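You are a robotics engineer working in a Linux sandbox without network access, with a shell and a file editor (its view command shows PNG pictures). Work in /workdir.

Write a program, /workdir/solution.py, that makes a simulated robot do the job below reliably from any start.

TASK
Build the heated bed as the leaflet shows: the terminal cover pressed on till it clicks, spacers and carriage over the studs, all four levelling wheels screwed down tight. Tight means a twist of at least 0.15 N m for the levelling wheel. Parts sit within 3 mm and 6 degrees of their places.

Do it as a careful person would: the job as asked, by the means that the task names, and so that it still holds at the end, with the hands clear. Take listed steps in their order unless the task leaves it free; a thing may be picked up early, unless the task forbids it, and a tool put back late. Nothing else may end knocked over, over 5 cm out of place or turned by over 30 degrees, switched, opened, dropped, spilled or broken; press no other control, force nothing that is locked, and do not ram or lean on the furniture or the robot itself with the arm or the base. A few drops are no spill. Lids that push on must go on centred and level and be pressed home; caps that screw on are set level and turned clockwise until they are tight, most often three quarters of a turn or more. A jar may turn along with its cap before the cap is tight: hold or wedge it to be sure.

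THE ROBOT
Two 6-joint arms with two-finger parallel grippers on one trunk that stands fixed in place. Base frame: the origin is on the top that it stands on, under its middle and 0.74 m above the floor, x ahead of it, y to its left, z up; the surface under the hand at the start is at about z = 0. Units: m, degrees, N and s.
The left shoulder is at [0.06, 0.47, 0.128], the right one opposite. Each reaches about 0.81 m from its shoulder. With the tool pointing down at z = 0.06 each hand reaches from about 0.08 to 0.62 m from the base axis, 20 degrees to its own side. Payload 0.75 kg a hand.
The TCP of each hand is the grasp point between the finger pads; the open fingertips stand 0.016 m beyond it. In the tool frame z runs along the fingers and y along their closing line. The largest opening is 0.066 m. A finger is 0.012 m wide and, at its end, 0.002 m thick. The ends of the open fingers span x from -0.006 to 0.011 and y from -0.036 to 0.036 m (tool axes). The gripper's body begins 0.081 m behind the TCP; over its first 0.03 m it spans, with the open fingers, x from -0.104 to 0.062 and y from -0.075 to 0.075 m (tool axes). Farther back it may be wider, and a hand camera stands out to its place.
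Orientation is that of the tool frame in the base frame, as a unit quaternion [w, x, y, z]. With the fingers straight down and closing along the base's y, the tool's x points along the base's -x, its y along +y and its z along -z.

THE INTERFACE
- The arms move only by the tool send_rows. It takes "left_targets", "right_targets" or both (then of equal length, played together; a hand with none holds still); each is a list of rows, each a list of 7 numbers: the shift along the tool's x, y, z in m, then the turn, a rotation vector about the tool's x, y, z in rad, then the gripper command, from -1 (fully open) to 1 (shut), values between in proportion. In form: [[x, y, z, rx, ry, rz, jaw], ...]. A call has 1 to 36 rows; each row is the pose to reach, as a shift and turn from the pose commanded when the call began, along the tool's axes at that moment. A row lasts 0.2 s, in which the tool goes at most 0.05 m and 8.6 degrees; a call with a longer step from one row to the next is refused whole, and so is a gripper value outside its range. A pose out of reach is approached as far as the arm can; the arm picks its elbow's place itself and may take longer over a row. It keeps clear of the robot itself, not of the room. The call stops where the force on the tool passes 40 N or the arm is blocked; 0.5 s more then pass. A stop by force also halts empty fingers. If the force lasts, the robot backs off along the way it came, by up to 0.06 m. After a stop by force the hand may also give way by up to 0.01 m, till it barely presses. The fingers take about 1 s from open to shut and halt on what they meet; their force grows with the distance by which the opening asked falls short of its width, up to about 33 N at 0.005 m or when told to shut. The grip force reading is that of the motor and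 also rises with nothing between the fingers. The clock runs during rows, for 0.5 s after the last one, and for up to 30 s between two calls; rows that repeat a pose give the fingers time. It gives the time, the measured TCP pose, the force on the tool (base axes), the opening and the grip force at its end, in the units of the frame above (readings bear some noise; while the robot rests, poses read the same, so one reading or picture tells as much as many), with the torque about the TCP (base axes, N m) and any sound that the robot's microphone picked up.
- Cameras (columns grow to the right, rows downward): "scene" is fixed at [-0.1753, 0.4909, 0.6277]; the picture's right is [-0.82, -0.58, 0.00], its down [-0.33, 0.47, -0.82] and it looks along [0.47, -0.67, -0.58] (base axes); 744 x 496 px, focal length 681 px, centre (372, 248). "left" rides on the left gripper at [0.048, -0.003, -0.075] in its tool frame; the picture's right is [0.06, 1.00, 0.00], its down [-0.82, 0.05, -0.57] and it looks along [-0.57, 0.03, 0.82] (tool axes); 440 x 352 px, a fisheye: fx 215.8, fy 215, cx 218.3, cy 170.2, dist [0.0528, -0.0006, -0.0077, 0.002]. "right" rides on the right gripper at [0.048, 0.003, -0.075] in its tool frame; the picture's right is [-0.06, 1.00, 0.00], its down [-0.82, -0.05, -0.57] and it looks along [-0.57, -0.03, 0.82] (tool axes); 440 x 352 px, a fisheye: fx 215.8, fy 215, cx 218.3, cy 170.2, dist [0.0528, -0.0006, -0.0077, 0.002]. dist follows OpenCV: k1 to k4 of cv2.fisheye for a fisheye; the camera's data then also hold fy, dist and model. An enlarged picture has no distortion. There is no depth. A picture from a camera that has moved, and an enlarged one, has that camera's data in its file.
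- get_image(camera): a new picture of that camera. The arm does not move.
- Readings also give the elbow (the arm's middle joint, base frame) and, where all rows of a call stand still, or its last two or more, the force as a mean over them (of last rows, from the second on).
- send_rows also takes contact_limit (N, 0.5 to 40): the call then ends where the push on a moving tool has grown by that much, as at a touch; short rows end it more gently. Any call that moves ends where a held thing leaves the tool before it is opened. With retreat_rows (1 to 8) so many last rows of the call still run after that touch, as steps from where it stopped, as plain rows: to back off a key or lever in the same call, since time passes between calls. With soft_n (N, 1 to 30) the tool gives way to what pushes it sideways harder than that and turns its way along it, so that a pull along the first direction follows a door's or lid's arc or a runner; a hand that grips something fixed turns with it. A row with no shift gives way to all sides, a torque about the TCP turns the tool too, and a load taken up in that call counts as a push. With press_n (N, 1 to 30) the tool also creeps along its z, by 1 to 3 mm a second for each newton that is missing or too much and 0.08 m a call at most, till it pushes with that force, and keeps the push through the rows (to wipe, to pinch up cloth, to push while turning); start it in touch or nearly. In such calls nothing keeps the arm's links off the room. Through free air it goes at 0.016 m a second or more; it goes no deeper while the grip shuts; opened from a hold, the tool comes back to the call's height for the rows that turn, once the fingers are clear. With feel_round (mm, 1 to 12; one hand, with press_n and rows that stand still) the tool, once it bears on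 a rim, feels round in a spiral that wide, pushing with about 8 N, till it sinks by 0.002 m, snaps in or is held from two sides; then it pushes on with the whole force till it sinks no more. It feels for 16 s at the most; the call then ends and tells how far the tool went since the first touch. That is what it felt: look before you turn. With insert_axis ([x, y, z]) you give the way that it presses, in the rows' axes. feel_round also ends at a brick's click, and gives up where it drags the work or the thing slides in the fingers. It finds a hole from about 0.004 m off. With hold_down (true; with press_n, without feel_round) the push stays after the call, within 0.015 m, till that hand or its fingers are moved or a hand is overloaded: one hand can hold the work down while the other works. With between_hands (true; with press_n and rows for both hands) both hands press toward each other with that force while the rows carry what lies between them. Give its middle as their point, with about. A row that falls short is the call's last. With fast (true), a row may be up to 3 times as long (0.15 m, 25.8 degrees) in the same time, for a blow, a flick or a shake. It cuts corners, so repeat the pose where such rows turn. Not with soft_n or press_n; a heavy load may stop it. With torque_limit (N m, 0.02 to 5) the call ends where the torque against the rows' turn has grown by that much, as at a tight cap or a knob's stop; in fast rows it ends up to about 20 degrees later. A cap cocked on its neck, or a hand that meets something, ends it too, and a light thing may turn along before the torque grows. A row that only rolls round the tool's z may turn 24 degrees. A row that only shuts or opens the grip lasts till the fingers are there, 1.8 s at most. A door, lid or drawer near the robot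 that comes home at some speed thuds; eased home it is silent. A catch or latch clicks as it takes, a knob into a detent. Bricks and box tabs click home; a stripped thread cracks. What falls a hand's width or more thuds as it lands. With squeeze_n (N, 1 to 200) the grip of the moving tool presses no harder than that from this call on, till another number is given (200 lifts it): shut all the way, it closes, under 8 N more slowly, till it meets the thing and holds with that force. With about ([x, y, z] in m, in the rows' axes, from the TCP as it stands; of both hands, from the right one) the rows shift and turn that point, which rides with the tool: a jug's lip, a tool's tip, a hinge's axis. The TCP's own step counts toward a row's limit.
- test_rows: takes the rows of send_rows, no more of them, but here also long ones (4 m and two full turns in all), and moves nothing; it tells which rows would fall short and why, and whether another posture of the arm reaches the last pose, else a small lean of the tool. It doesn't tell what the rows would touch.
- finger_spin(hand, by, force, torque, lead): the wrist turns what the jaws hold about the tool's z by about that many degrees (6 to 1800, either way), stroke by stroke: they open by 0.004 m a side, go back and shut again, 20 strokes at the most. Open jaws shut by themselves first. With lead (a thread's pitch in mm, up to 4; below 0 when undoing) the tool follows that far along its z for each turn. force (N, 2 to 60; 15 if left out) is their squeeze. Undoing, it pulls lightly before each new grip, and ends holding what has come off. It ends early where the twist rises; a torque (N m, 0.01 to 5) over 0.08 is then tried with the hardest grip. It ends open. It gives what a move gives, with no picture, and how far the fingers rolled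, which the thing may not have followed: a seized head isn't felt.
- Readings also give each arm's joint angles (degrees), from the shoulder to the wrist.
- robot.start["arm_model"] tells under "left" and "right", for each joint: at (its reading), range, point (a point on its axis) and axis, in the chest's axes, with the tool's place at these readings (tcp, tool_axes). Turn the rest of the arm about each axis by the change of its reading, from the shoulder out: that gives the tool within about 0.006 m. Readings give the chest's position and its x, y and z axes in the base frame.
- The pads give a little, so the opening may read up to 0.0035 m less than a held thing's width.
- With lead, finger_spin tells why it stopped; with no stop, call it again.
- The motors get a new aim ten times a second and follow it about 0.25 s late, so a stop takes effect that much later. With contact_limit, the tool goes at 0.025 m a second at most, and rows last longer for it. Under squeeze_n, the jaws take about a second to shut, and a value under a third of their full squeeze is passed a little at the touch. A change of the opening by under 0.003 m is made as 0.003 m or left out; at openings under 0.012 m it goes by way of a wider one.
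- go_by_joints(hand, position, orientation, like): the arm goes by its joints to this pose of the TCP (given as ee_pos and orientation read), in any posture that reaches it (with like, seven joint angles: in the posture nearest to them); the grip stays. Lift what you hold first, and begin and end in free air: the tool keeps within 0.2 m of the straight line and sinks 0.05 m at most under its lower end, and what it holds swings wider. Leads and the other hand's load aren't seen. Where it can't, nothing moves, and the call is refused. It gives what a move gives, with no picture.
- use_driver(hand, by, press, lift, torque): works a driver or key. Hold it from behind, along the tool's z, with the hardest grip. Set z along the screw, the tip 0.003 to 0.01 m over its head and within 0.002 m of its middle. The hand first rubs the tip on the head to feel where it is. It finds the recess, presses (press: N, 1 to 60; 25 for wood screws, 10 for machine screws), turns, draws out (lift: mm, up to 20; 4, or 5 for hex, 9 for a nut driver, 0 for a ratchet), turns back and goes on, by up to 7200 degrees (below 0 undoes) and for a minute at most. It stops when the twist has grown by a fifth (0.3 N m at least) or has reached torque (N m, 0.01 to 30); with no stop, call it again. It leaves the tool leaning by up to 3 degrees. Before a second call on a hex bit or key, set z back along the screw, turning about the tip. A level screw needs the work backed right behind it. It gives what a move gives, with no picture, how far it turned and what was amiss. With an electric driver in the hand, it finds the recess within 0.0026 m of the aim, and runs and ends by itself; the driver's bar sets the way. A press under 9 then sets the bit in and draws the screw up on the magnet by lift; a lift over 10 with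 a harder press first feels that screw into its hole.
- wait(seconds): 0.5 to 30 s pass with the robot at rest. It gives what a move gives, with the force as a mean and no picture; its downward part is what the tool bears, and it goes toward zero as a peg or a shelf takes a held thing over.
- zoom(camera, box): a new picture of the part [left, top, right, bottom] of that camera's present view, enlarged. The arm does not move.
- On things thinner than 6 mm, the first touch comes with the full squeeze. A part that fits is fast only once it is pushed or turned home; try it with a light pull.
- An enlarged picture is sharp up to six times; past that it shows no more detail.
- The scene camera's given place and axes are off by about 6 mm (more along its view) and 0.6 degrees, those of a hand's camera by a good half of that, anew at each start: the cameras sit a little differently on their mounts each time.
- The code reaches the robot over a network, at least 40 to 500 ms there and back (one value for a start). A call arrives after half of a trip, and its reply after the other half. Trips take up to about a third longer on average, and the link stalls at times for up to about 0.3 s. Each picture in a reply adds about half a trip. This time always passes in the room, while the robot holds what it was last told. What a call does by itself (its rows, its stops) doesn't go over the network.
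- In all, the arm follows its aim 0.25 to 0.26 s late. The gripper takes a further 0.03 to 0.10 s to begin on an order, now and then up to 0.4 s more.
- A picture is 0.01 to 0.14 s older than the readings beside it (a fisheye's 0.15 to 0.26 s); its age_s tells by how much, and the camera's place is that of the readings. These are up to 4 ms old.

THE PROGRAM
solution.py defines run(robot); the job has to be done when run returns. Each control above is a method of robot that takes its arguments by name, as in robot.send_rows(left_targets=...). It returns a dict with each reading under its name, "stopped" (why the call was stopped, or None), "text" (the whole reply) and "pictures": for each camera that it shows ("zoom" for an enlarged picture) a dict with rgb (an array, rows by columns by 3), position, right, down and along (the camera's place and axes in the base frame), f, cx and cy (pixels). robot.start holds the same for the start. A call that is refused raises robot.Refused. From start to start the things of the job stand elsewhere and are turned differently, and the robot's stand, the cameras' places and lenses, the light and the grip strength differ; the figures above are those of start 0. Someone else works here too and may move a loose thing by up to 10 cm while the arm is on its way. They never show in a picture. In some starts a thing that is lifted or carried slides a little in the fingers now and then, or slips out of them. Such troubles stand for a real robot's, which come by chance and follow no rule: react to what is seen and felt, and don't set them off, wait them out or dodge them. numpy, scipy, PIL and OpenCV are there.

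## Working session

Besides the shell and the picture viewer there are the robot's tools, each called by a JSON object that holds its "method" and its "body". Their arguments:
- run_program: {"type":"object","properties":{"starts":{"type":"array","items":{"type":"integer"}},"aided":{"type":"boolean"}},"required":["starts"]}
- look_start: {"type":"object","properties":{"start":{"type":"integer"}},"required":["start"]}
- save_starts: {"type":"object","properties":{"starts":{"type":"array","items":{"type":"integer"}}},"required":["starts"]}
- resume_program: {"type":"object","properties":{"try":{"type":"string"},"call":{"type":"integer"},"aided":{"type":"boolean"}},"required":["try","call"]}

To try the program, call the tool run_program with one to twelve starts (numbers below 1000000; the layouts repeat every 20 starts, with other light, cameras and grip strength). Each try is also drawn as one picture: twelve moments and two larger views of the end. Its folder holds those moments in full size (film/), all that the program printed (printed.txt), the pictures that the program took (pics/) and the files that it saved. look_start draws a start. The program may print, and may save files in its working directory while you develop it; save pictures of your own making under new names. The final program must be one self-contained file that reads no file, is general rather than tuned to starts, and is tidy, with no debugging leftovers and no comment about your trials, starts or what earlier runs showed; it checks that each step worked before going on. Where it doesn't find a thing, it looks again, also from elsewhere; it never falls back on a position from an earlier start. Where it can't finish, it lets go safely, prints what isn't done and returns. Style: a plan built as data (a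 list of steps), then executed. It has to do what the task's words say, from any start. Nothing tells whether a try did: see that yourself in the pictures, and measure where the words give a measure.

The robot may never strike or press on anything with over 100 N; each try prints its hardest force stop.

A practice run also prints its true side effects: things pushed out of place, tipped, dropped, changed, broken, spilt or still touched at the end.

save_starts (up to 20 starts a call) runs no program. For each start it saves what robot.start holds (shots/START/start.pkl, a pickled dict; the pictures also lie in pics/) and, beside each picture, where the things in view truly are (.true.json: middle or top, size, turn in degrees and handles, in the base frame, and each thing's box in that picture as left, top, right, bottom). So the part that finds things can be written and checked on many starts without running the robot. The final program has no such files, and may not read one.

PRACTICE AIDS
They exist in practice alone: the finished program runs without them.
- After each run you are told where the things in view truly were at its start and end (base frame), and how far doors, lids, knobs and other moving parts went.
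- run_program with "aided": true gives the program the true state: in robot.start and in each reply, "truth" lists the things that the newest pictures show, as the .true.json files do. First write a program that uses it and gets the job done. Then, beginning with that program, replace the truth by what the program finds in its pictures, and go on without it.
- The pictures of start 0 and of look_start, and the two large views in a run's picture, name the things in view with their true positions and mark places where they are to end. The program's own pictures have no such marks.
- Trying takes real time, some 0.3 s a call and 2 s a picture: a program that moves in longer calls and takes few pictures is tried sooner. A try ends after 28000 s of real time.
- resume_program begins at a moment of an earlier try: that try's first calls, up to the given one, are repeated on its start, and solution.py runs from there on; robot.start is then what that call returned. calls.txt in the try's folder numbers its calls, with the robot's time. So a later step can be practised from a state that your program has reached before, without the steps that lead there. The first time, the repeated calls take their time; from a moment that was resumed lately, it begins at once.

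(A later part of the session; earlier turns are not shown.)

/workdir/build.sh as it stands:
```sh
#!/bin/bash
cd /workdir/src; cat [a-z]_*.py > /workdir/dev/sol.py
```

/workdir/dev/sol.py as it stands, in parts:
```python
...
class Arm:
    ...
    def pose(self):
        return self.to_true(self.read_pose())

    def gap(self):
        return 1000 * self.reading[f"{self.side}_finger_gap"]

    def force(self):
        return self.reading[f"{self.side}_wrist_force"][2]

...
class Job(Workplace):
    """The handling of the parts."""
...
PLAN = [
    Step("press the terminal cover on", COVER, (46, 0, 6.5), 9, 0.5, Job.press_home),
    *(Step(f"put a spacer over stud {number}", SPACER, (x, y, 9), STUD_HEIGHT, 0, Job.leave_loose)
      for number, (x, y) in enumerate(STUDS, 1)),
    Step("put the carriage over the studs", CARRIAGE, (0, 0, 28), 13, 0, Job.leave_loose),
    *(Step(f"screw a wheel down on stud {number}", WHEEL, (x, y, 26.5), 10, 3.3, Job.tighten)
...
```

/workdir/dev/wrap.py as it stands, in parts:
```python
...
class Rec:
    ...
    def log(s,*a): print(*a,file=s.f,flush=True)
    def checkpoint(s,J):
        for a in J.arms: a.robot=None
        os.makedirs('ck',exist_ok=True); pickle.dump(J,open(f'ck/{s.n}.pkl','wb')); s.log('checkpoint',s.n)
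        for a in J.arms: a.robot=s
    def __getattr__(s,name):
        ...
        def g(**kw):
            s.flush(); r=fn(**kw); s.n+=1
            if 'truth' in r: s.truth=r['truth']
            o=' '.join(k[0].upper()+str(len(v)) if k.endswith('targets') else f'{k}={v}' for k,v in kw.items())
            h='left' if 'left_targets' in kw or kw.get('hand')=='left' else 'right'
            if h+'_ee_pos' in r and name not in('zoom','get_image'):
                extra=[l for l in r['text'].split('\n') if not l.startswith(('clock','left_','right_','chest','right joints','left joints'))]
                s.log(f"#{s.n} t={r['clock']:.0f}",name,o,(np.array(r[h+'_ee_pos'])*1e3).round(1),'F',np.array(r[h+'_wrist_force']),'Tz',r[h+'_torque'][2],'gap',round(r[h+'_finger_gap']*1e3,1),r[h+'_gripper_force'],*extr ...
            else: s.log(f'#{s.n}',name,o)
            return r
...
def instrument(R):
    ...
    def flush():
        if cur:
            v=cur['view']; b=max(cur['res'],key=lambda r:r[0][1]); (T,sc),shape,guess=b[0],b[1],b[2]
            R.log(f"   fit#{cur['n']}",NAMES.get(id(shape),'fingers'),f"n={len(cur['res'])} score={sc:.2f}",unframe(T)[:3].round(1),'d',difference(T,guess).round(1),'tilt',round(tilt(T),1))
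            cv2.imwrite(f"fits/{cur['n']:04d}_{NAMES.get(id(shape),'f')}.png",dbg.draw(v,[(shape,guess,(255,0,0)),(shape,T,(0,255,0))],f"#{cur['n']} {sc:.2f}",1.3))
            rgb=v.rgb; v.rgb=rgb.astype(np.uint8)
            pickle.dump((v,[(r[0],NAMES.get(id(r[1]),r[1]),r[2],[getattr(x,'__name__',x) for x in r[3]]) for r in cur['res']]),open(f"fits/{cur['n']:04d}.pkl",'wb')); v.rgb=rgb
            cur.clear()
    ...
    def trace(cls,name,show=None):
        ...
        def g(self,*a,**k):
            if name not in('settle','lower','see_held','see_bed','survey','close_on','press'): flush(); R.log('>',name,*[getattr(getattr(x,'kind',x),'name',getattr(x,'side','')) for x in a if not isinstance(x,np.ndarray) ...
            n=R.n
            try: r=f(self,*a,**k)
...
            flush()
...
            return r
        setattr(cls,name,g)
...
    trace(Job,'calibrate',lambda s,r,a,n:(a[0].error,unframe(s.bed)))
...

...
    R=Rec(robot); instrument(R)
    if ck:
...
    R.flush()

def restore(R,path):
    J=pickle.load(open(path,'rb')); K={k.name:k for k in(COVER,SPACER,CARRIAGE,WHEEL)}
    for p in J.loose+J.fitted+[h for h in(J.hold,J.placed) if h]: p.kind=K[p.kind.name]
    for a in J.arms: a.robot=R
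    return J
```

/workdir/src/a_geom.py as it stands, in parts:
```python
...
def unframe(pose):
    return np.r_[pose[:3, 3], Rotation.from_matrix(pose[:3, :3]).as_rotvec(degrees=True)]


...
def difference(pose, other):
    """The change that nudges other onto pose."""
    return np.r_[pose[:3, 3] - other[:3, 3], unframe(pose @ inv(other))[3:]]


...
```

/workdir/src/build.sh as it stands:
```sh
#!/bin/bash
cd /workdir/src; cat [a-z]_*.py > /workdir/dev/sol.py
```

```bash
cd /workdir; sed -i 's/\[:, 1\]) > 5$/[:, 1]) > 6/' src/e_parts.py; ./build.sh; python - <<'E'
p='dev/wrap.py'; s=open(p).read()
i=s.index("    for n in('inspect'"); j=s.index("def restore")
s=s[:i]+'''    for n in('inspect','pick_up','set_down','line_up','see_bed','let_go','see_tipped_cover','tighten','press_home','close_on'): trace(Job,n)
    trace(Job,'see_held',lambda s,r,a,n:(s.hold.pose[:3,3].round(1),'axis',s.hold.pose[:3,2].round(2),'gap',round(s.hold.arm.gap(),1)))
    trace(Job,'see_seat',lambda s,r,a,n:(r[1] and round(r[1],1),))
    trace(Job,'calibrate',lambda s,r,a,n:(a[0].error,unframe(s.bed)))
    trace(Job,'survey',lambda s,r,a,n:[(p.kind.name.split()[-1][:2],*p.pose[:2,3].round().astype(int).tolist()) for p in s.loose] if n else '')
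    trace(Arm,'settle',lambda s,r,a,n:(n,difference(s.pose(),a[0]).round(1)))
    trace(Arm,'lower',lambda s,r,a,n:(round(r,1),'F',s.force()))
    trace(Arm,'press',lambda s,r,a,n:(r,n))
    trace(Arm,'wiggle')
    pg=sol.plan_grip
    def plan_grip(*a):
        t=time.time(); r=pg(*a); R.log('  = plan',r[0].arm.side,'lean',r[0].lean,'cost',round(r[0].cost,1),'direct',r[1],'closing',(a[2].pose[:3,:3]@r[0].closing).round(2),f'{time.time()-t:.1f}s'); return r
    sol.plan_grip=plan_grip
    co=Job.carry_out
    def carry_out(self,step):
        flush(); R.checkpoint(self); R.log('=====',step.name); return co(self,step)
    Job.carry_out=carry_out
    def pr(*a): flush(); R.log('** SAY',*a); print(*a)
    sol.print=pr

def main(robot,ck=None,first=0):
    R=Rec(robot); instrument(R)
    if ck:
        R.n=int(os.path.basename(ck)[:-4]); J=restore(R,'/workdir/runs/'+ck); sol.PLAN=PLAN[len(J.fitted):]; sol.Job=lambda r:J
    try: sol.run(R)
    except Exception: R.flush(); R.log(traceback.format_exc()); print('CRASH',traceback.format_exc()[-600:])
    R.flush()

'''+s[j:]
s=s.replace("if name not in('settle','lower','see_held','see_bed')","if name not in('settle','lower','see_held','see_bed','survey','close_on','press')")
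s=s.replace("if show: R.log('  =',name,*show(self,r,a,R.n-n))","if show and (name!='survey' or R.n>n): R.log('  =',name,*show(self,r,a,R.n-n))")
s=s.replace("except Setback as e: flush(); R.log('!! Setback in',name,':',e); raise","except Setback as e: flush(); raise")
s=s.replace("sol.greyness=None; ","")
s=s.replace("for p in J.loose+J.fitted+([J.hold] if J.hold else []):","for p in J.loose+J.fitted+[h for h in(J.hold,J.placed) if h]:")
s=s.replace('''if not l.startswith(('clock','left_','right_','chest','right joints','left joints'))]''','''if not l.startswith(('clock','left_','right_','chest','right joints','left joints'))]''')
open(p,'w').write(s)
E
cat > solution.py <<'E'
import sys; sys.path.insert(0,'/workdir/dev')
from wrap import main
def run(robot): main(robot)
E
cat > dev/sm.sh <<'E'
#!/bin/bash
# summary of runs with a prefix
for d in /workdir/runs/$1*; do echo "$(basename $d): t=$(grep -o '^#[0-9]* t=[0-9]*' $d/log.txt | tail -1) steps=$(grep -c '^=====' $d/log.txt) relays=$(grep -c '^> set_down' $d/log.txt) wiggles=$(grep -c '^> wiggle' $d/log.txt)"; grep -n '^\*\* SAY\|Error\|stopped\|heard' $d/log.txt | grep -v 'Not done\|heard: snap$\|torque\|twist' | sed 's/ send_rows.*gap/ gap/; s/; the commanded.*//' | cut -c1-170 | head -${2:-12}; done
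E
chmod +x dev/sm.sh; grep -n "stopped" runs/016_start3/log.txt | head -2 | cut -c1-250
```

```text
102:#285 t=481 send_rows R5 torque_limit=0.25 [373.7 -98.9  55.6] F [-0.3 -1.1  0.1] Tz -0.06 gap 0.0 25.1 stopped in row 4 (right hand): the held thing left the tool; the commanded pose is now the measured one
103:roll 1600 q6 64.8 aim 64.8 [373.7 -98.9  55.6] F [-0.3, -1.1, 0.1] T -0.06 gap 0.0 stopped in row 4 (right hand): the held thing left the tool; the commanded pose is now the measured one 
```

{"method": "run_program", "body": {"starts": [0,8,13], "aided": true}}

```text
start 0: the program ran to its end; ended at 823 s after 406 calls; force stops 0; side effects: none; picture: runs/017_start0/film.png
truly, at the start (base frame, m): silicone spacer middle [0.289, 0.156, 0.019], turned 175.0 degrees; silicone spacer middle [0.236, -0.041, 0.019], turned 98.0 degrees; silicone spacer middle [0.216, -0.116, 0.008], turned 90.0 degrees; silicone spacer middle [0.165, 0.115, 0.009], turned 124.0 degrees; bed carriage middle [0.415, 0.147, 0.019], turned -79.0 degrees; terminal cover middle [0.228, 0.026, 0.017], turned -166.0 degrees; levelling wheel middle [0.453, -0.069, 0.016], turned -115.0 degrees; levelling wheel middle [0.318, -0.28, 0.016], turned -67.0 degrees; levelling wheel middle [0.308, 0.1, 0.016], turned 156.0 degrees; levelling wheel middle [0.371, -0.223, 0.016], turned 82.0 degrees; heated bed middle [0.35, -0.06, 0.027], turned -90.0 degrees; bed kit board middle [0.35, -0.06, 0.008], turned -90.0 degrees; teal t-shirt middle [0.365, 0.423, 0.039], its own corners (two of the hem, then the upper outer ends) [[0.361, 0.343, 0.006], [0.342, 0.419, 0.005], [0.464, 0.44, 0.005], [0.292, 0.363, 0.007]], the middle of its top edge [0.418, 0.514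, 0.005], 17% lying open; washing tub middle [0.375, 0.415, 0.03], turned 0.0 degrees; heated bed leaflet middle [0.617, -0.066, 0.133], turned -83.0 degrees
truly, at the end (base frame, m): silicone spacer middle [0.31, -0.014, 0.023], turned -22.0 degrees; silicone spacer middle [0.311, -0.109, 0.023], turned -67.0 degrees; silicone spacer middle [0.39, -0.109, 0.023], turned 177.0 degrees; silicone spacer middle [0.39, -0.014, 0.023], turned 93.0 degrees; bed carriage middle [0.35, -0.062, 0.04], turned -90.0 degrees; terminal cover middle [0.396, -0.062, 0.02], turned 90.0 degrees; levelling wheel middle [0.453, -0.069, 0.016], turned -115.0 degrees; levelling wheel middle [0.39, -0.11, 0.041], turned 81.0 degrees; levelling wheel middle [0.308, 0.1, 0.016], turned 156.0 degrees; levelling wheel middle [0.371, -0.223, 0.016], turned 82.0 degrees; teal t-shirt middle [0.365, 0.423, 0.039], its own corners (two of the hem, then the upper outer ends) [[0.361, 0.343, 0.006], [0.342, 0.419, 0.005], [0.464, 0.44, 0.005], [0.292, 0.363, 0.007]], the middle of its top edge [0.418, 0.514, 0.005], 17% lying open; folded teal t-shirt middle [0.322, -0.5, 0.052], turned -90.0 degrees; washing tub middle [0.375, 0.415, 0.03], turned 0.0 degrees; folded teal t-shirt middle [0.333, -0.501, 0.031], turned -89.0 degrees; folded teal t-shirt middle [0.324, -0.498, 0.01], turned -91.0 degrees; heated bed middle [0.35, -0.061, 0.027], turned -90.0 degrees
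screw a wheel down on stud 1: row 1 steps farther than a row can; nothing moved
screw a wheel down on stud 1: row 1 steps farther than a row can; nothing moved
screw a wheel down on stud 1: row 1 steps farther than a row can; nothing moved
screw a wheel down on stud 1: row 1 steps farther than a row can; nothing moved
screw a wheel down on stud 1: row 1 steps farther than a row can; nothing moved
screw a wheel down on stud 1: row 1 steps farther than a row can; nothing moved
screw a wheel down on stud 1: row 1 steps farther than a row can; nothing moved
screw a wheel down on stud 1: row 1 steps farther than a row can; nothing moved
screw a wheel down on stud 1: row 1 steps farther than a row can; nothing moved
screw a wheel down on stud 1: row 1 steps farther than a row can; nothing moved
Not done: screw a wheel down on stud 1
Not done: screw a wheel down on stud 2
Not done: screw a wheel down on stud 3
Not done: screw a wheel down on stud 4

start 8: the program ran to its end; ended at 1028 s after 533 calls; force stops 0; side effects: none; picture: runs/017_start8/film.png
truly, at the start (base frame, m): silicone spacer middle [0.289, 0.2, 0.019], turned 96.0 degrees; silicone spacer middle [0.297, 0.097, 0.019], turned 27.0 degrees; silicone spacer middle [0.235, -0.028, 0.019], turned -18.0 degrees; silicone spacer middle [0.242, 0.134, 0.019], turned -106.0 degrees; bed carriage middle [0.39, 0.12, 0.019], turned -84.0 degrees; terminal cover middle [0.2, -0.202, 0.009], turned 97.0 degrees; levelling wheel middle [0.346, -0.196, 0.016], turned 81.0 degrees; levelling wheel middle [0.318, -0.28, 0.016], turned -67.0 degrees; levelling wheel middle [0.45, -0.195, 0.016], turned -95.0 degrees; levelling wheel middle [0.394, -0.264, 0.016], turned 17.0 degrees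; heated bed middle [0.35, -0.06, 0.027], turned -90.0 degrees; bed kit board middle [0.35, -0.06, 0.008], turned -90.0 degrees; heated bed leaflet middle [0.633, 0.039, 0.133], turned -85.0 degrees; folded teal t-shirt middle [0.322, -0.5, 0.052], turned -90.0 degrees; folded teal t-shirt middle [0.333, -0.501, 0.031], turned -89.0 degrees; folded teal t-shirt middle [0.324, -0.498, 0.01], turned -91.0 degrees
truly, at the end (base frame, m): silicone spacer middle [0.311, -0.014, 0.023], turned -10.0 degrees; silicone spacer middle [0.311, -0.109, 0.023], turned 85.0 degrees; silicone spacer middle [0.391, -0.109, 0.023], turned -171.0 degrees; silicone spacer middle [0.39, -0.014, 0.023], turned -118.0 degrees; bed carriage middle [0.351, -0.061, 0.04], turned -90.0 degrees; terminal cover middle [0.396, -0.061, 0.02], turned 90.0 degrees; levelling wheel middle [0.346, -0.196, 0.016], turned 81.0 degrees; levelling wheel middle [0.39, -0.109, 0.041], turned 79.0 degrees; levelling wheel middle [0.45, -0.195, 0.016], turned -95.0 degrees; levelling wheel middle [0.394, -0.264, 0.016], turned 17.0 degrees; teal t-shirt middle [0.365, 0.423, 0.039], its own corners (two of the hem, then the upper outer ends) [[0.361, 0.343, 0.006], [0.342, 0.419, 0.005], [0.464, 0.44, 0.005], [0.292, 0.363, 0.007]], the middle of its top edge [0.418, 0.514, 0.005], 17% lying open; folded teal t-shirt middle [0.322, -0.5, 0.052], turned -90.0 degrees; washing tub middle [0.375, 0.415, 0.03], turned 0.0 degrees; folded teal t-shirt middle [0.333, -0.501, 0.031], turned -89.0 degrees; folded teal t-shirt middle [0.324, -0.498, 0.01], turned -91.0 degrees; heated bed middle [0.35, -0.061, 0.027], turned -90.0 degrees
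press the terminal cover on: the terminal cover has been moved
press the terminal cover on: the terminal cover has been moved
put a spacer over stud 2: the spacer sits badly in the fingers
put the carriage over the studs: the fingers don't hold the carriage as they should
screw a wheel down on stud 1: row 1 steps farther than a row can; nothing moved
screw a wheel down on stud 1: row 1 steps farther than a row can; nothing moved
screw a wheel down on stud 1: row 1 steps farther than a row can; nothing moved
screw a wheel down on stud 1: row 1 steps farther than a row can; nothing moved
screw a wheel down on stud 1: row 1 steps farther than a row can; nothing moved
screw a wheel down on stud 1: row 1 steps farther than a row can; nothing moved
screw a wheel down on stud 1: row 1 steps farther than a row can; nothing moved
screw a wheel down on stud 1: row 1 steps farther than a row can; nothing moved
screw a wheel down on stud 1: row 1 steps farther than a row can; nothing moved
screw a wheel down on stud 1: row 1 steps farther than a row can; nothing moved
Not done: screw a wheel down on stud 1
Not done: screw a wheel down on stud 2
Not done: screw a wheel down on stud 3
Not done: screw a wheel down on stud 4

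start 13: the program ran to its end; ended at 823 s after 421 calls; force stops 1, the hardest at 46 N; side effects: none; picture: runs/017_start13/film.png
truly, at the start (base frame, m): silicone spacer middle [0.267, 0.222, 0.009], turned 134.0 degrees; silicone spacer middle [0.297, 0.041, 0.019], turned 55.0 degrees; silicone spacer middle [0.259, 0.013, 0.019], turned 25.0 degrees; silicone spacer middle [0.226, 0.141, 0.019], turned 122.0 degrees; bed carriage middle [0.342, 0.132, 0.019], turned 91.0 degrees; terminal cover middle [0.217, 0.03, 0.013], turned 58.0 degrees; levelling wheel middle [0.452, -0.05, 0.016], turned -160.0 degrees; levelling wheel middle [0.458, -0.19, 0.016], turned 125.0 degrees; levelling wheel middle [0.444, -0.109, 0.016], turned -3.0 degrees; levelling wheel middle [0.467, -0.248, 0.016], turned -177.0 degrees; heated bed middle [0.35, -0.06, 0.027], turned -90.0 degrees; bed kit board middle [0.35, -0.06, 0.008], turned -90.0 degrees; heated bed leaflet middle [0.633, -0.043, 0.133], turned -95.0 degrees; teal t-shirt middle [0.365, 0.423, 0.039], its own corners (two of the hem, then the upper outer ends) [[0.361, 0.343, 0.006], [0.342, 0.419, 0.005], [0.464, 0.44, 0.005], [0.292, 0.363, 0.007]], the middle of its top edge [0.418, 0.514, 0.005], 17% lying open; washing tub middle [0.375, 0.415, 0.03], turned 0.0 degrees; folded teal t-shirt middle [0.322, -0.5, 0.052], turned -90.0 degrees
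truly, at the end (base frame, m): silicone spacer middle [0.31, -0.014, 0.023], turned 6.0 degrees; silicone spacer middle [0.311, -0.109, 0.023], turned 143.0 degrees; silicone spacer middle [0.39, -0.109, 0.023], turned -5.0 degrees; silicone spacer middle [0.39, -0.014, 0.023], turned 93.0 degrees; bed carriage middle [0.351, -0.062, 0.04], turned 90.0 degrees; terminal cover middle [0.396, -0.061, 0.02], turned -90.0 degrees; levelling wheel middle [0.452, -0.05, 0.016], turned -160.0 degrees; levelling wheel middle [0.39, -0.109, 0.041], turned -77.0 degrees; levelling wheel middle [0.444, -0.109, 0.016], turned -3.0 degrees; levelling wheel middle [0.467, -0.248, 0.016], turned -177.0 degrees; teal t-shirt middle [0.365, 0.423, 0.039], its own corners (two of the hem, then the upper outer ends) [[0.361, 0.343, 0.006], [0.342, 0.419, 0.005], [0.464, 0.44, 0.005], [0.292, 0.363, 0.007]], the middle of its top edge [0.418, 0.514, 0.005], 17% lying open; folded teal t-shirt middle [0.322, -0.5, 0.052], turned -90.0 degrees; washing tub middle [0.375, 0.415, 0.03], turned 0.0 degrees; folded teal t-shirt middle [0.333, -0.501, 0.031], turned -89.0 degrees; folded teal t-shirt middle [0.324, -0.498, 0.01], turned -91.0 degrees; heated bed middle [0.35, -0.061, 0.027], turned -90.0 degrees
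screw a wheel down on stud 1: row 1 steps farther than a row can; nothing moved
screw a wheel down on stud 1: row 1 steps farther than a row can; nothing moved
screw a wheel down on stud 1: row 1 steps farther than a row can; nothing moved
screw a wheel down on stud 1: row 1 steps farther than a row can; nothing moved
screw a wheel down on stud 1: row 1 steps farther than a row can; nothing moved
screw a wheel down on stud 1: row 1 steps farther than a row can; nothing moved
screw a wheel down on stud 1: row 1 steps farther than a row can; nothing moved
screw a wheel down on stud 1: row 1 steps farther than a row can; nothing moved
screw a wheel down on stud 1: row 1 steps farther than a row can; nothing moved
screw a wheel down on stud 1: row 1 steps farther than a row can; nothing moved
Not done: screw a wheel down on stud 1
Not done: screw a wheel down on stud 2
Not done: screw a wheel down on stud 3
Not done: screw a wheel down on stud 4
```

```bash
cd /workdir; dev/sm.sh 017
```

```text
017_start0: t=#396 t=823 steps=7 relays=1 wiggles=2
499:** SAY screw a wheel down on stud 1: row 1 steps farther than a row can; nothing moved
520:** SAY screw a wheel down on stud 1: row 1 steps farther than a row can; nothing moved
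541:** SAY screw a wheel down on stud 1: row 1 steps farther than a row can; nothing moved
563:** SAY screw a wheel down on stud 1: row 1 steps farther than a row can; nothing moved
587:** SAY screw a wheel down on stud 1: row 1 steps farther than a row can; nothing moved
609:** SAY screw a wheel down on stud 1: row 1 steps farther than a row can; nothing moved
632:** SAY screw a wheel down on stud 1: row 1 steps farther than a row can; nothing moved
656:** SAY screw a wheel down on stud 1: row 1 steps farther than a row can; nothing moved
678:** SAY screw a wheel down on stud 1: row 1 steps farther than a row can; nothing moved
699:** SAY screw a wheel down on stud 1: row 1 steps farther than a row can; nothing moved
017_start13: t=#411 t=823 steps=7 relays=0 wiggles=2
129:#76 t=169 gap 26.7 32.8 stops so far: 1, the hardest at 46 N stopped in row 4 (right hand): the force on the tool passed its limit at 46 N (the readings are from afte
141:#84 t=182 gap 3.6 1.3 heard: snap stops so far: 1, the hardest at 46 N
522:** SAY screw a wheel down on stud 1: row 1 steps farther than a row can; nothing moved
544:** SAY screw a wheel down on stud 1: row 1 steps farther than a row can; nothing moved
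567:** SAY screw a wheel down on stud 1: row 1 steps farther than a row can; nothing moved
588:** SAY screw a wheel down on stud 1: row 1 steps farther than a row can; nothing moved
610:** SAY screw a wheel down on stud 1: row 1 steps farther than a row can; nothing moved
631:** SAY screw a wheel down on stud 1: row 1 steps farther than a row can; nothing moved
652:** SAY screw a wheel down on stud 1: row 1 steps farther than a row can; nothing moved
673:** SAY screw a wheel down on stud 1: row 1 steps farther than a row can; nothing moved
694:** SAY screw a wheel down on stud 1: row 1 steps farther than a row can; nothing moved
716:** SAY screw a wheel down on stud 1: row 1 steps farther than a row can; nothing moved
017_start8: t=#523 t=1028 steps=7 relays=3 wiggles=2
74:** SAY press the terminal cover on: the terminal cover has been moved
79:** SAY press the terminal cover on: the terminal cover has been moved
287:** SAY put a spacer over stud 2: the spacer sits badly in the fingers
528:** SAY put the carriage over the studs: the fingers don't hold the carriage as they should
696:** SAY screw a wheel down on stud 1: row 1 steps farther than a row can; nothing moved
719:** SAY screw a wheel down on stud 1: row 1 steps farther than a row can; nothing moved
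740:** SAY screw a wheel down on stud 1: row 1 steps farther than a row can; nothing moved
762:** SAY screw a wheel down on stud 1: row 1 steps farther than a row can; nothing moved
785:** SAY screw a wheel down on stud 1: row 1 steps farther than a row can; nothing moved
808:** SAY screw a wheel down on stud 1: row 1 steps farther than a row can; nothing moved
831:** SAY screw a wheel down on stud 1: row 1 steps farther than a row can; nothing moved
853:** SAY screw a wheel down on stud 1: row 1 steps farther than a row can; nothing moved
```

```bash
cd /workdir && ls && wc -l src/* && cat src/d_arm.py
```

```text
build.sh
dev
pics
runs
shots
solution.py
src
start0
   95 src/a_geom.py
   34 src/b_shapes.py
    2 src/build.sh
  192 src/c_vision.py
  248 src/d_arm.py
  131 src/e_parts.py
  184 src/f_plan.py
  230 src/g_workplace.py
  252 src/h_job.py
 1368 total
# ---------------------------------------------------------------------------------- arms

DOWN = frame(ry=180)
OPEN_GAP = 66.0
TRAVEL_HEIGHT = 100.0
JOINT_MIN = np.array([-170, -60, 21, -80, 15, -168])
JOINT_MAX = np.array([170, 77, 150, 80, 122, 168])
FRICTION_PLAY = np.array([0.35, 0.75, 0.65, 0.35, 0.3, 0.35])
SIDEWAYS = np.array([True, False, False, True, False, True])
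WRIST_LIFT = np.array([0, 0, 0, 0, -1.7, 0])
SINKING_LAG = np.array([0, 0.6, 0.55, 0, -0.25, 0])
APPROACH = ((-2.5, -2.3), (-0.7, -2.1), (1.2, -1.8), (1.2, -1.4), (0, -1), (0, -0.5), (0, 0))
ERROR_SPREAD = np.array([0.7, 0.7, 0.7, 3, 3, 3, 5, 5, 5])


class Arm:
    """One arm and its camera.  Poses are true ones, unless they are called read poses."""

    def __init__(self, robot, side):
        self.robot, self.side, self.reading = robot, side, robot.start
        model = robot.start["arm_model"][side]
        shoulder, elbow, wrist = 1000 * np.array(model["point"])[[1, 3, 5]]
        chest = from_axes(1000 * np.array(robot.start["chest position"]), robot.start["chest axes"])
        self.shoulder = apply(chest, shoulder)
        self.links = np.array([norm(elbow - shoulder), norm(wrist - elbow),
                               norm(1000 * np.array(model["tcp"]) - wrist)])
        self.sign = np.sign(self.shoulder[1])
        self.error, self.calibrated = np.zeros(9), False
        self.aim = self.read_pose()
        self.opening = OPEN_GAP
        self.sense = 0
        self.lag = np.array([0, 0.3, 0.3, 0, -0.3, 0])
        self.fisheye = robot.start["pictures"][side]
        self.mount = inv(self.aim) @ from_axes(
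            1000 * np.array(self.fisheye["position"]),
            [self.fisheye[axis] for axis in ("right", "down", "along")])

    def joints(self, pose):
        """Swing, upper arm's lean, elbow's bend and the three wrist angles for a tool pose."""
        upper, fore, hand = self.links
        x, y, z = wrist = pose[:3, 3] - hand * pose[:3, 2] - self.shoulder
        bend = np.arccos(np.clip((wrist @ wrist - upper ** 2 - fore ** 2) / (2 * upper * fore), -1, 1))
        lean = (np.arctan2(np.hypot(x, y), z)
                - np.arctan2(fore * np.sin(bend), upper + fore * np.cos(bend)))
        swing, lean, bend = np.degrees([np.arctan2(y, x), lean, bend])
        rest = frame(ry=-lean - bend) @ frame(rz=-swing) @ pose
        return np.r_[swing, lean, bend, np.degrees(np.arctan2(rest[1, 2], rest[0, 2])), tilt(rest),
                     np.degrees(np.arctan2(rest[2, 1], -rest[2, 0]))]

    def tool_pose(self, joints):
        upper, fore, hand = self.links
        return (frame(*self.shoulder, rz=joints[0]) @ frame(ry=joints[1])
                @ frame(z=upper, ry=joints[2]) @ frame(z=fore, rz=joints[3])
                @ frame(ry=joints[4]) @ frame(z=hand, rz=joints[5]))

    def to_true(self, read):
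        return frame(*self.error[6:]) @ self.tool_pose(self.joints(read) + self.error[:6])

    def to_read(self, pose):
        return self.tool_pose(self.joints(frame(*-self.error[6:]) @ pose) - self.error[:6])

    def read_pose(self):
        turn = Rotation.from_quat(np.roll(self.reading[f"{self.side}_orientation"], -1))
        return frame(*1000 * np.array(self.reading[f"{self.side}_ee_pos"]),
                     *turn.as_rotvec(degrees=True))

    def pose(self):
        return self.to_true(self.read_pose())

    def gap(self):
        return 1000 * self.reading[f"{self.side}_finger_gap"]

    def force(self):
        return self.reading[f"{self.side}_wrist_force"][2]

    def torque(self):
        return self.reading[f"{self.side}_torque"][2]

    def heard(self, *sounds):
        return any(sound in self.reading["text"].partition("heard:")[2] for sound in sounds)

    def strain(self, pose, hover=30.0):
        """How awkward it is to work at a pose and just above it; infinite if out of reach."""
        low, high = self.joints(pose), self.joints(raised(pose, hover))
        above = self.joints(raised(pose, max(hover, TRAVEL_HEIGHT - pose[2, 3])))
        if any((q < JOINT_MIN).any() or (q > JOINT_MAX).any() for q in (low, high)) or above[2] < 13:
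            return np.inf
        return max(0, 38 - high[2]) / 8 + max(0, abs(low[5]) - 60) / 60 + abs(low[3]) / 40

    def ask(self, control, **arguments):
        try:
            return getattr(self.robot, control)(**arguments)
        except self.robot.Refused as refusal:
            raise Setback(str(refusal)) from refusal

    def send(self, reads, **options):
        """Go through some read poses; tell whether the call ran without being stopped."""
        jaw = float(np.clip(1 - 2 * self.opening / OPEN_GAP, -1, 1))
        steps = [unframe(inv(self.aim) @ read) for read in reads]
        rows = [[*step[:3] / 1000, *np.radians(step[3:]), jaw] for step in steps]
        self.reading = self.ask("send_rows", **{f"{self.side}_targets": rows}, **options)
        self.aim = reads[-1]
        if self.reading["stopped"]:
            self.aim, self.sense = self.read_pose(), 0
        return not self.reading["stopped"]

    def run_through(self, reads):
        if not self.send(reads):
            raise Setback(self.reading["stopped"])

    def take_up(self, sense):
        """The aim at which friction is about to let the tool sink (1), rest (0) or rise (-1)."""
        change, self.sense = sense - self.sense, sense
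        return self.tool_pose(self.joints(self.aim) + change * SINKING_LAG)

    def set_gap(self, gap, **options):
        self.opening = gap
        self.send([self.take_up(0)] * 3, **options)

    def line(self, start, end, step=30.0):
        """Read poses along a straight line, turning as the joints' ranges allow."""
        first, last = self.joints(start), self.joints(end)
        turn = abs(last - first)
        count = max(norm(end[:3, 3] - start[:3, 3]) / step, (turn.sum() - turn[2]) / 8)
        reads = []
        for share in np.linspace(0, 1, int(count) + 2)[1:]:
            reads.append(self.tool_pose(first + share * (last - first)))
            reads[-1][:3, 3] = start[:3, 3] + share * (end[:3, 3] - start[:3, 3])
        return reads

    def travel(self, pose, gap=None):
        """Go up, across and down to a pose, and on the way open the fingers to a gap."""
        self.opening = gap or self.opening
        end = self.to_read(pose)
        corners = [self.aim, end]
        if norm(difference(end, self.aim)[[0, 1, 3, 4, 5]]) > 15:
            corners[1:1] = [raised(read, max(0, TRAVEL_HEIGHT - read[2, 3])) for read in corners]
        reads = [read for pair in zip(corners, corners[1:]) for read in self.line(*pair)]
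        self.sense = 0
        for first in range(0, len(reads), 20):
            self.run_through(reads[first:first + 20] + reads[first:first + 20][-1:])

    def park(self):
        if self.sign * self.aim[1, 3] < 330:
            self.rise((140 if self.sign * self.aim[1, 3] > 150 else TRAVEL_HEIGHT) - self.aim[2, 3])
            self.travel(frame(280, 360 * self.sign, 250) @ DOWN)

    def rise(self, height):
        if height > 0:
            start = self.take_up(-1)
            self.run_through([start] + self.line(start, raised(start, height), 8))

    def settle(self, pose, tolerance=np.inf):
        """Come down to a pose in free air until the tool rests within a tolerance of it.

        Friction holds each joint back by a fixed amount as long as it comes from the same
        side, so the tool backs off for every approach and aims beyond the pose by that lag.
        """
        read = self.to_read(pose)
        for attempt in range(7):
            end = self.joints(read) + self.lag
            way = [self.tool_pose(end + FRICTION_PLAY * np.where(SIDEWAYS, side, down) + WRIST_LIFT * down)
                   for side, down in APPROACH]
            self.run_through(self.line(self.aim, way[0]) + way)
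            self.sense = 1
            self.lag += (end - self.joints(self.read_pose()) - self.lag) * (0.6 if attempt else 1)
            miss = difference(read, self.read_pose())
            if max(norm(miss[:2]), abs(miss[2]) / 3) < tolerance * (1 + attempt / 10):
                return

    def lower(self, height, step=3.0):
        """Go straight on down to a height; give how far above it the tool is held up."""
        start = self.take_up(1)
        self.run_through(self.line(start, raised(start, height - self.pose()[2, 3]), step))
        return self.pose()[2, 3] - height

    def wiggle(self):
        """Rock the joints so that friction lets the tool yield to what guides it."""
        rest = self.joints(self.aim)
        self.run_through([self.tool_pose(rest + (-1) ** (index // 2) * size * FRICTION_PLAY * (1, 0.5, -0.5, 1, 1, 1))
                          for index, size in enumerate(np.linspace(1.5, 0.6, 12))] + [self.aim])

    def slide_down(self, height):
        """Go down to about a height, wiggling where something catches; tell whether it got there."""
        if self.lower(height) > 6:
            self.wiggle()
        return self.pose()[2, 3] < height + 6

    def press(self, force):
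        """Push down ever harder, up to a force, and ease off; tell whether something snapped in."""
        start, snapped, free = self.aim, False, True
        while free and not snapped and self.force() < force and start[2, 3] - self.aim[2, 3] < 70:
            free = self.send(self.line(self.aim, raised(self.aim, -6), 2))
            snapped = self.heard("snap", "click")
        if free:
            self.run_through(self.line(self.aim, start, 10))
        self.sense = 0
        return snapped

    def roll(self, angle, step, lead=0.0, **options):
        """Roll the last joint to an angle, following a thread; tell whether it got there."""
        start = self.take_up(1) if lead else self.aim
        turn = angle - self.joints(start)[5]
        shares = np.linspace(0, 1, int(abs(turn) / step) + 2)[1:]
        return self.send([start @ frame(z=lead * part / 360, rz=part) for part in shares * turn],
                         **options)

    def viewpoint(self, target, reach, yaw=0.0, sight=19.0):
        """A pose from which the camera looks down at a point from this far away."""
        x, y = (target - self.shoulder)[:2]
        ahead = self.mount[:3, 3] + reach * frame(ry=-sight)[:3, 2]
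        for lean in (0, 10, 20, 30, 40):
            pose = (frame(*target, rz=np.degrees(np.arctan2(y, x))) @ frame(ry=-lean)
                    @ frame(rz=yaw) @ DOWN @ frame(*-ahead))
            if self.strain(pose, 0) < 4:
                return pose
        return None

    def look(self, points=None, tool=None):
        """A whole picture, or one enlarged round some points, given where the tool is."""
        tool = self.pose() if tool is None else tool
        if points is None:
            picture = self.ask("get_image", camera=self.side)["pictures"][self.side]
        else:
            pixels = View(self.fisheye, tool @ self.mount).project(points)
            size = np.array(self.fisheye["rgb"].shape[1::-1])
            low = np.clip(pixels.min(axis=0), 0, size - 60)
            high = np.clip(pixels.max(axis=0), low + 60, size)
            reply = self.ask("zoom", camera=self.side, box=[int(n) for n in (*low, *high)])
            picture = reply["pictures"]["zoom"]
        view = View(picture, tool @ self.mount)
        view.hide(fingers(self.gap()), tool)
        return view

    def find_mount(self):
        """Find where the camera sits on the hand, from the fingertips against the table."""
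        for x, y in ((130, 140), (140, 240), (150, 60), (280, 200)):
            self.travel(frame(x, y * self.sign, 120) @ DOWN)
            view = self.look(box(20, 50, 16, 16) + (4, 0, 0), np.eye(4))
            view.hidden[:] = 0
            pose, score = best_fit(view, fingers(self.gap()), [frame(x) for x in (0, -6, 6)],
                                   (8, 3, 8, 0.2, 0.2, 0.3), 8, darkness)
            if score > 0.8:
                self.mount = inv(pose) @ self.mount
                return
        raise Setback(f"the {self.side} camera does not show the fingertips")
```

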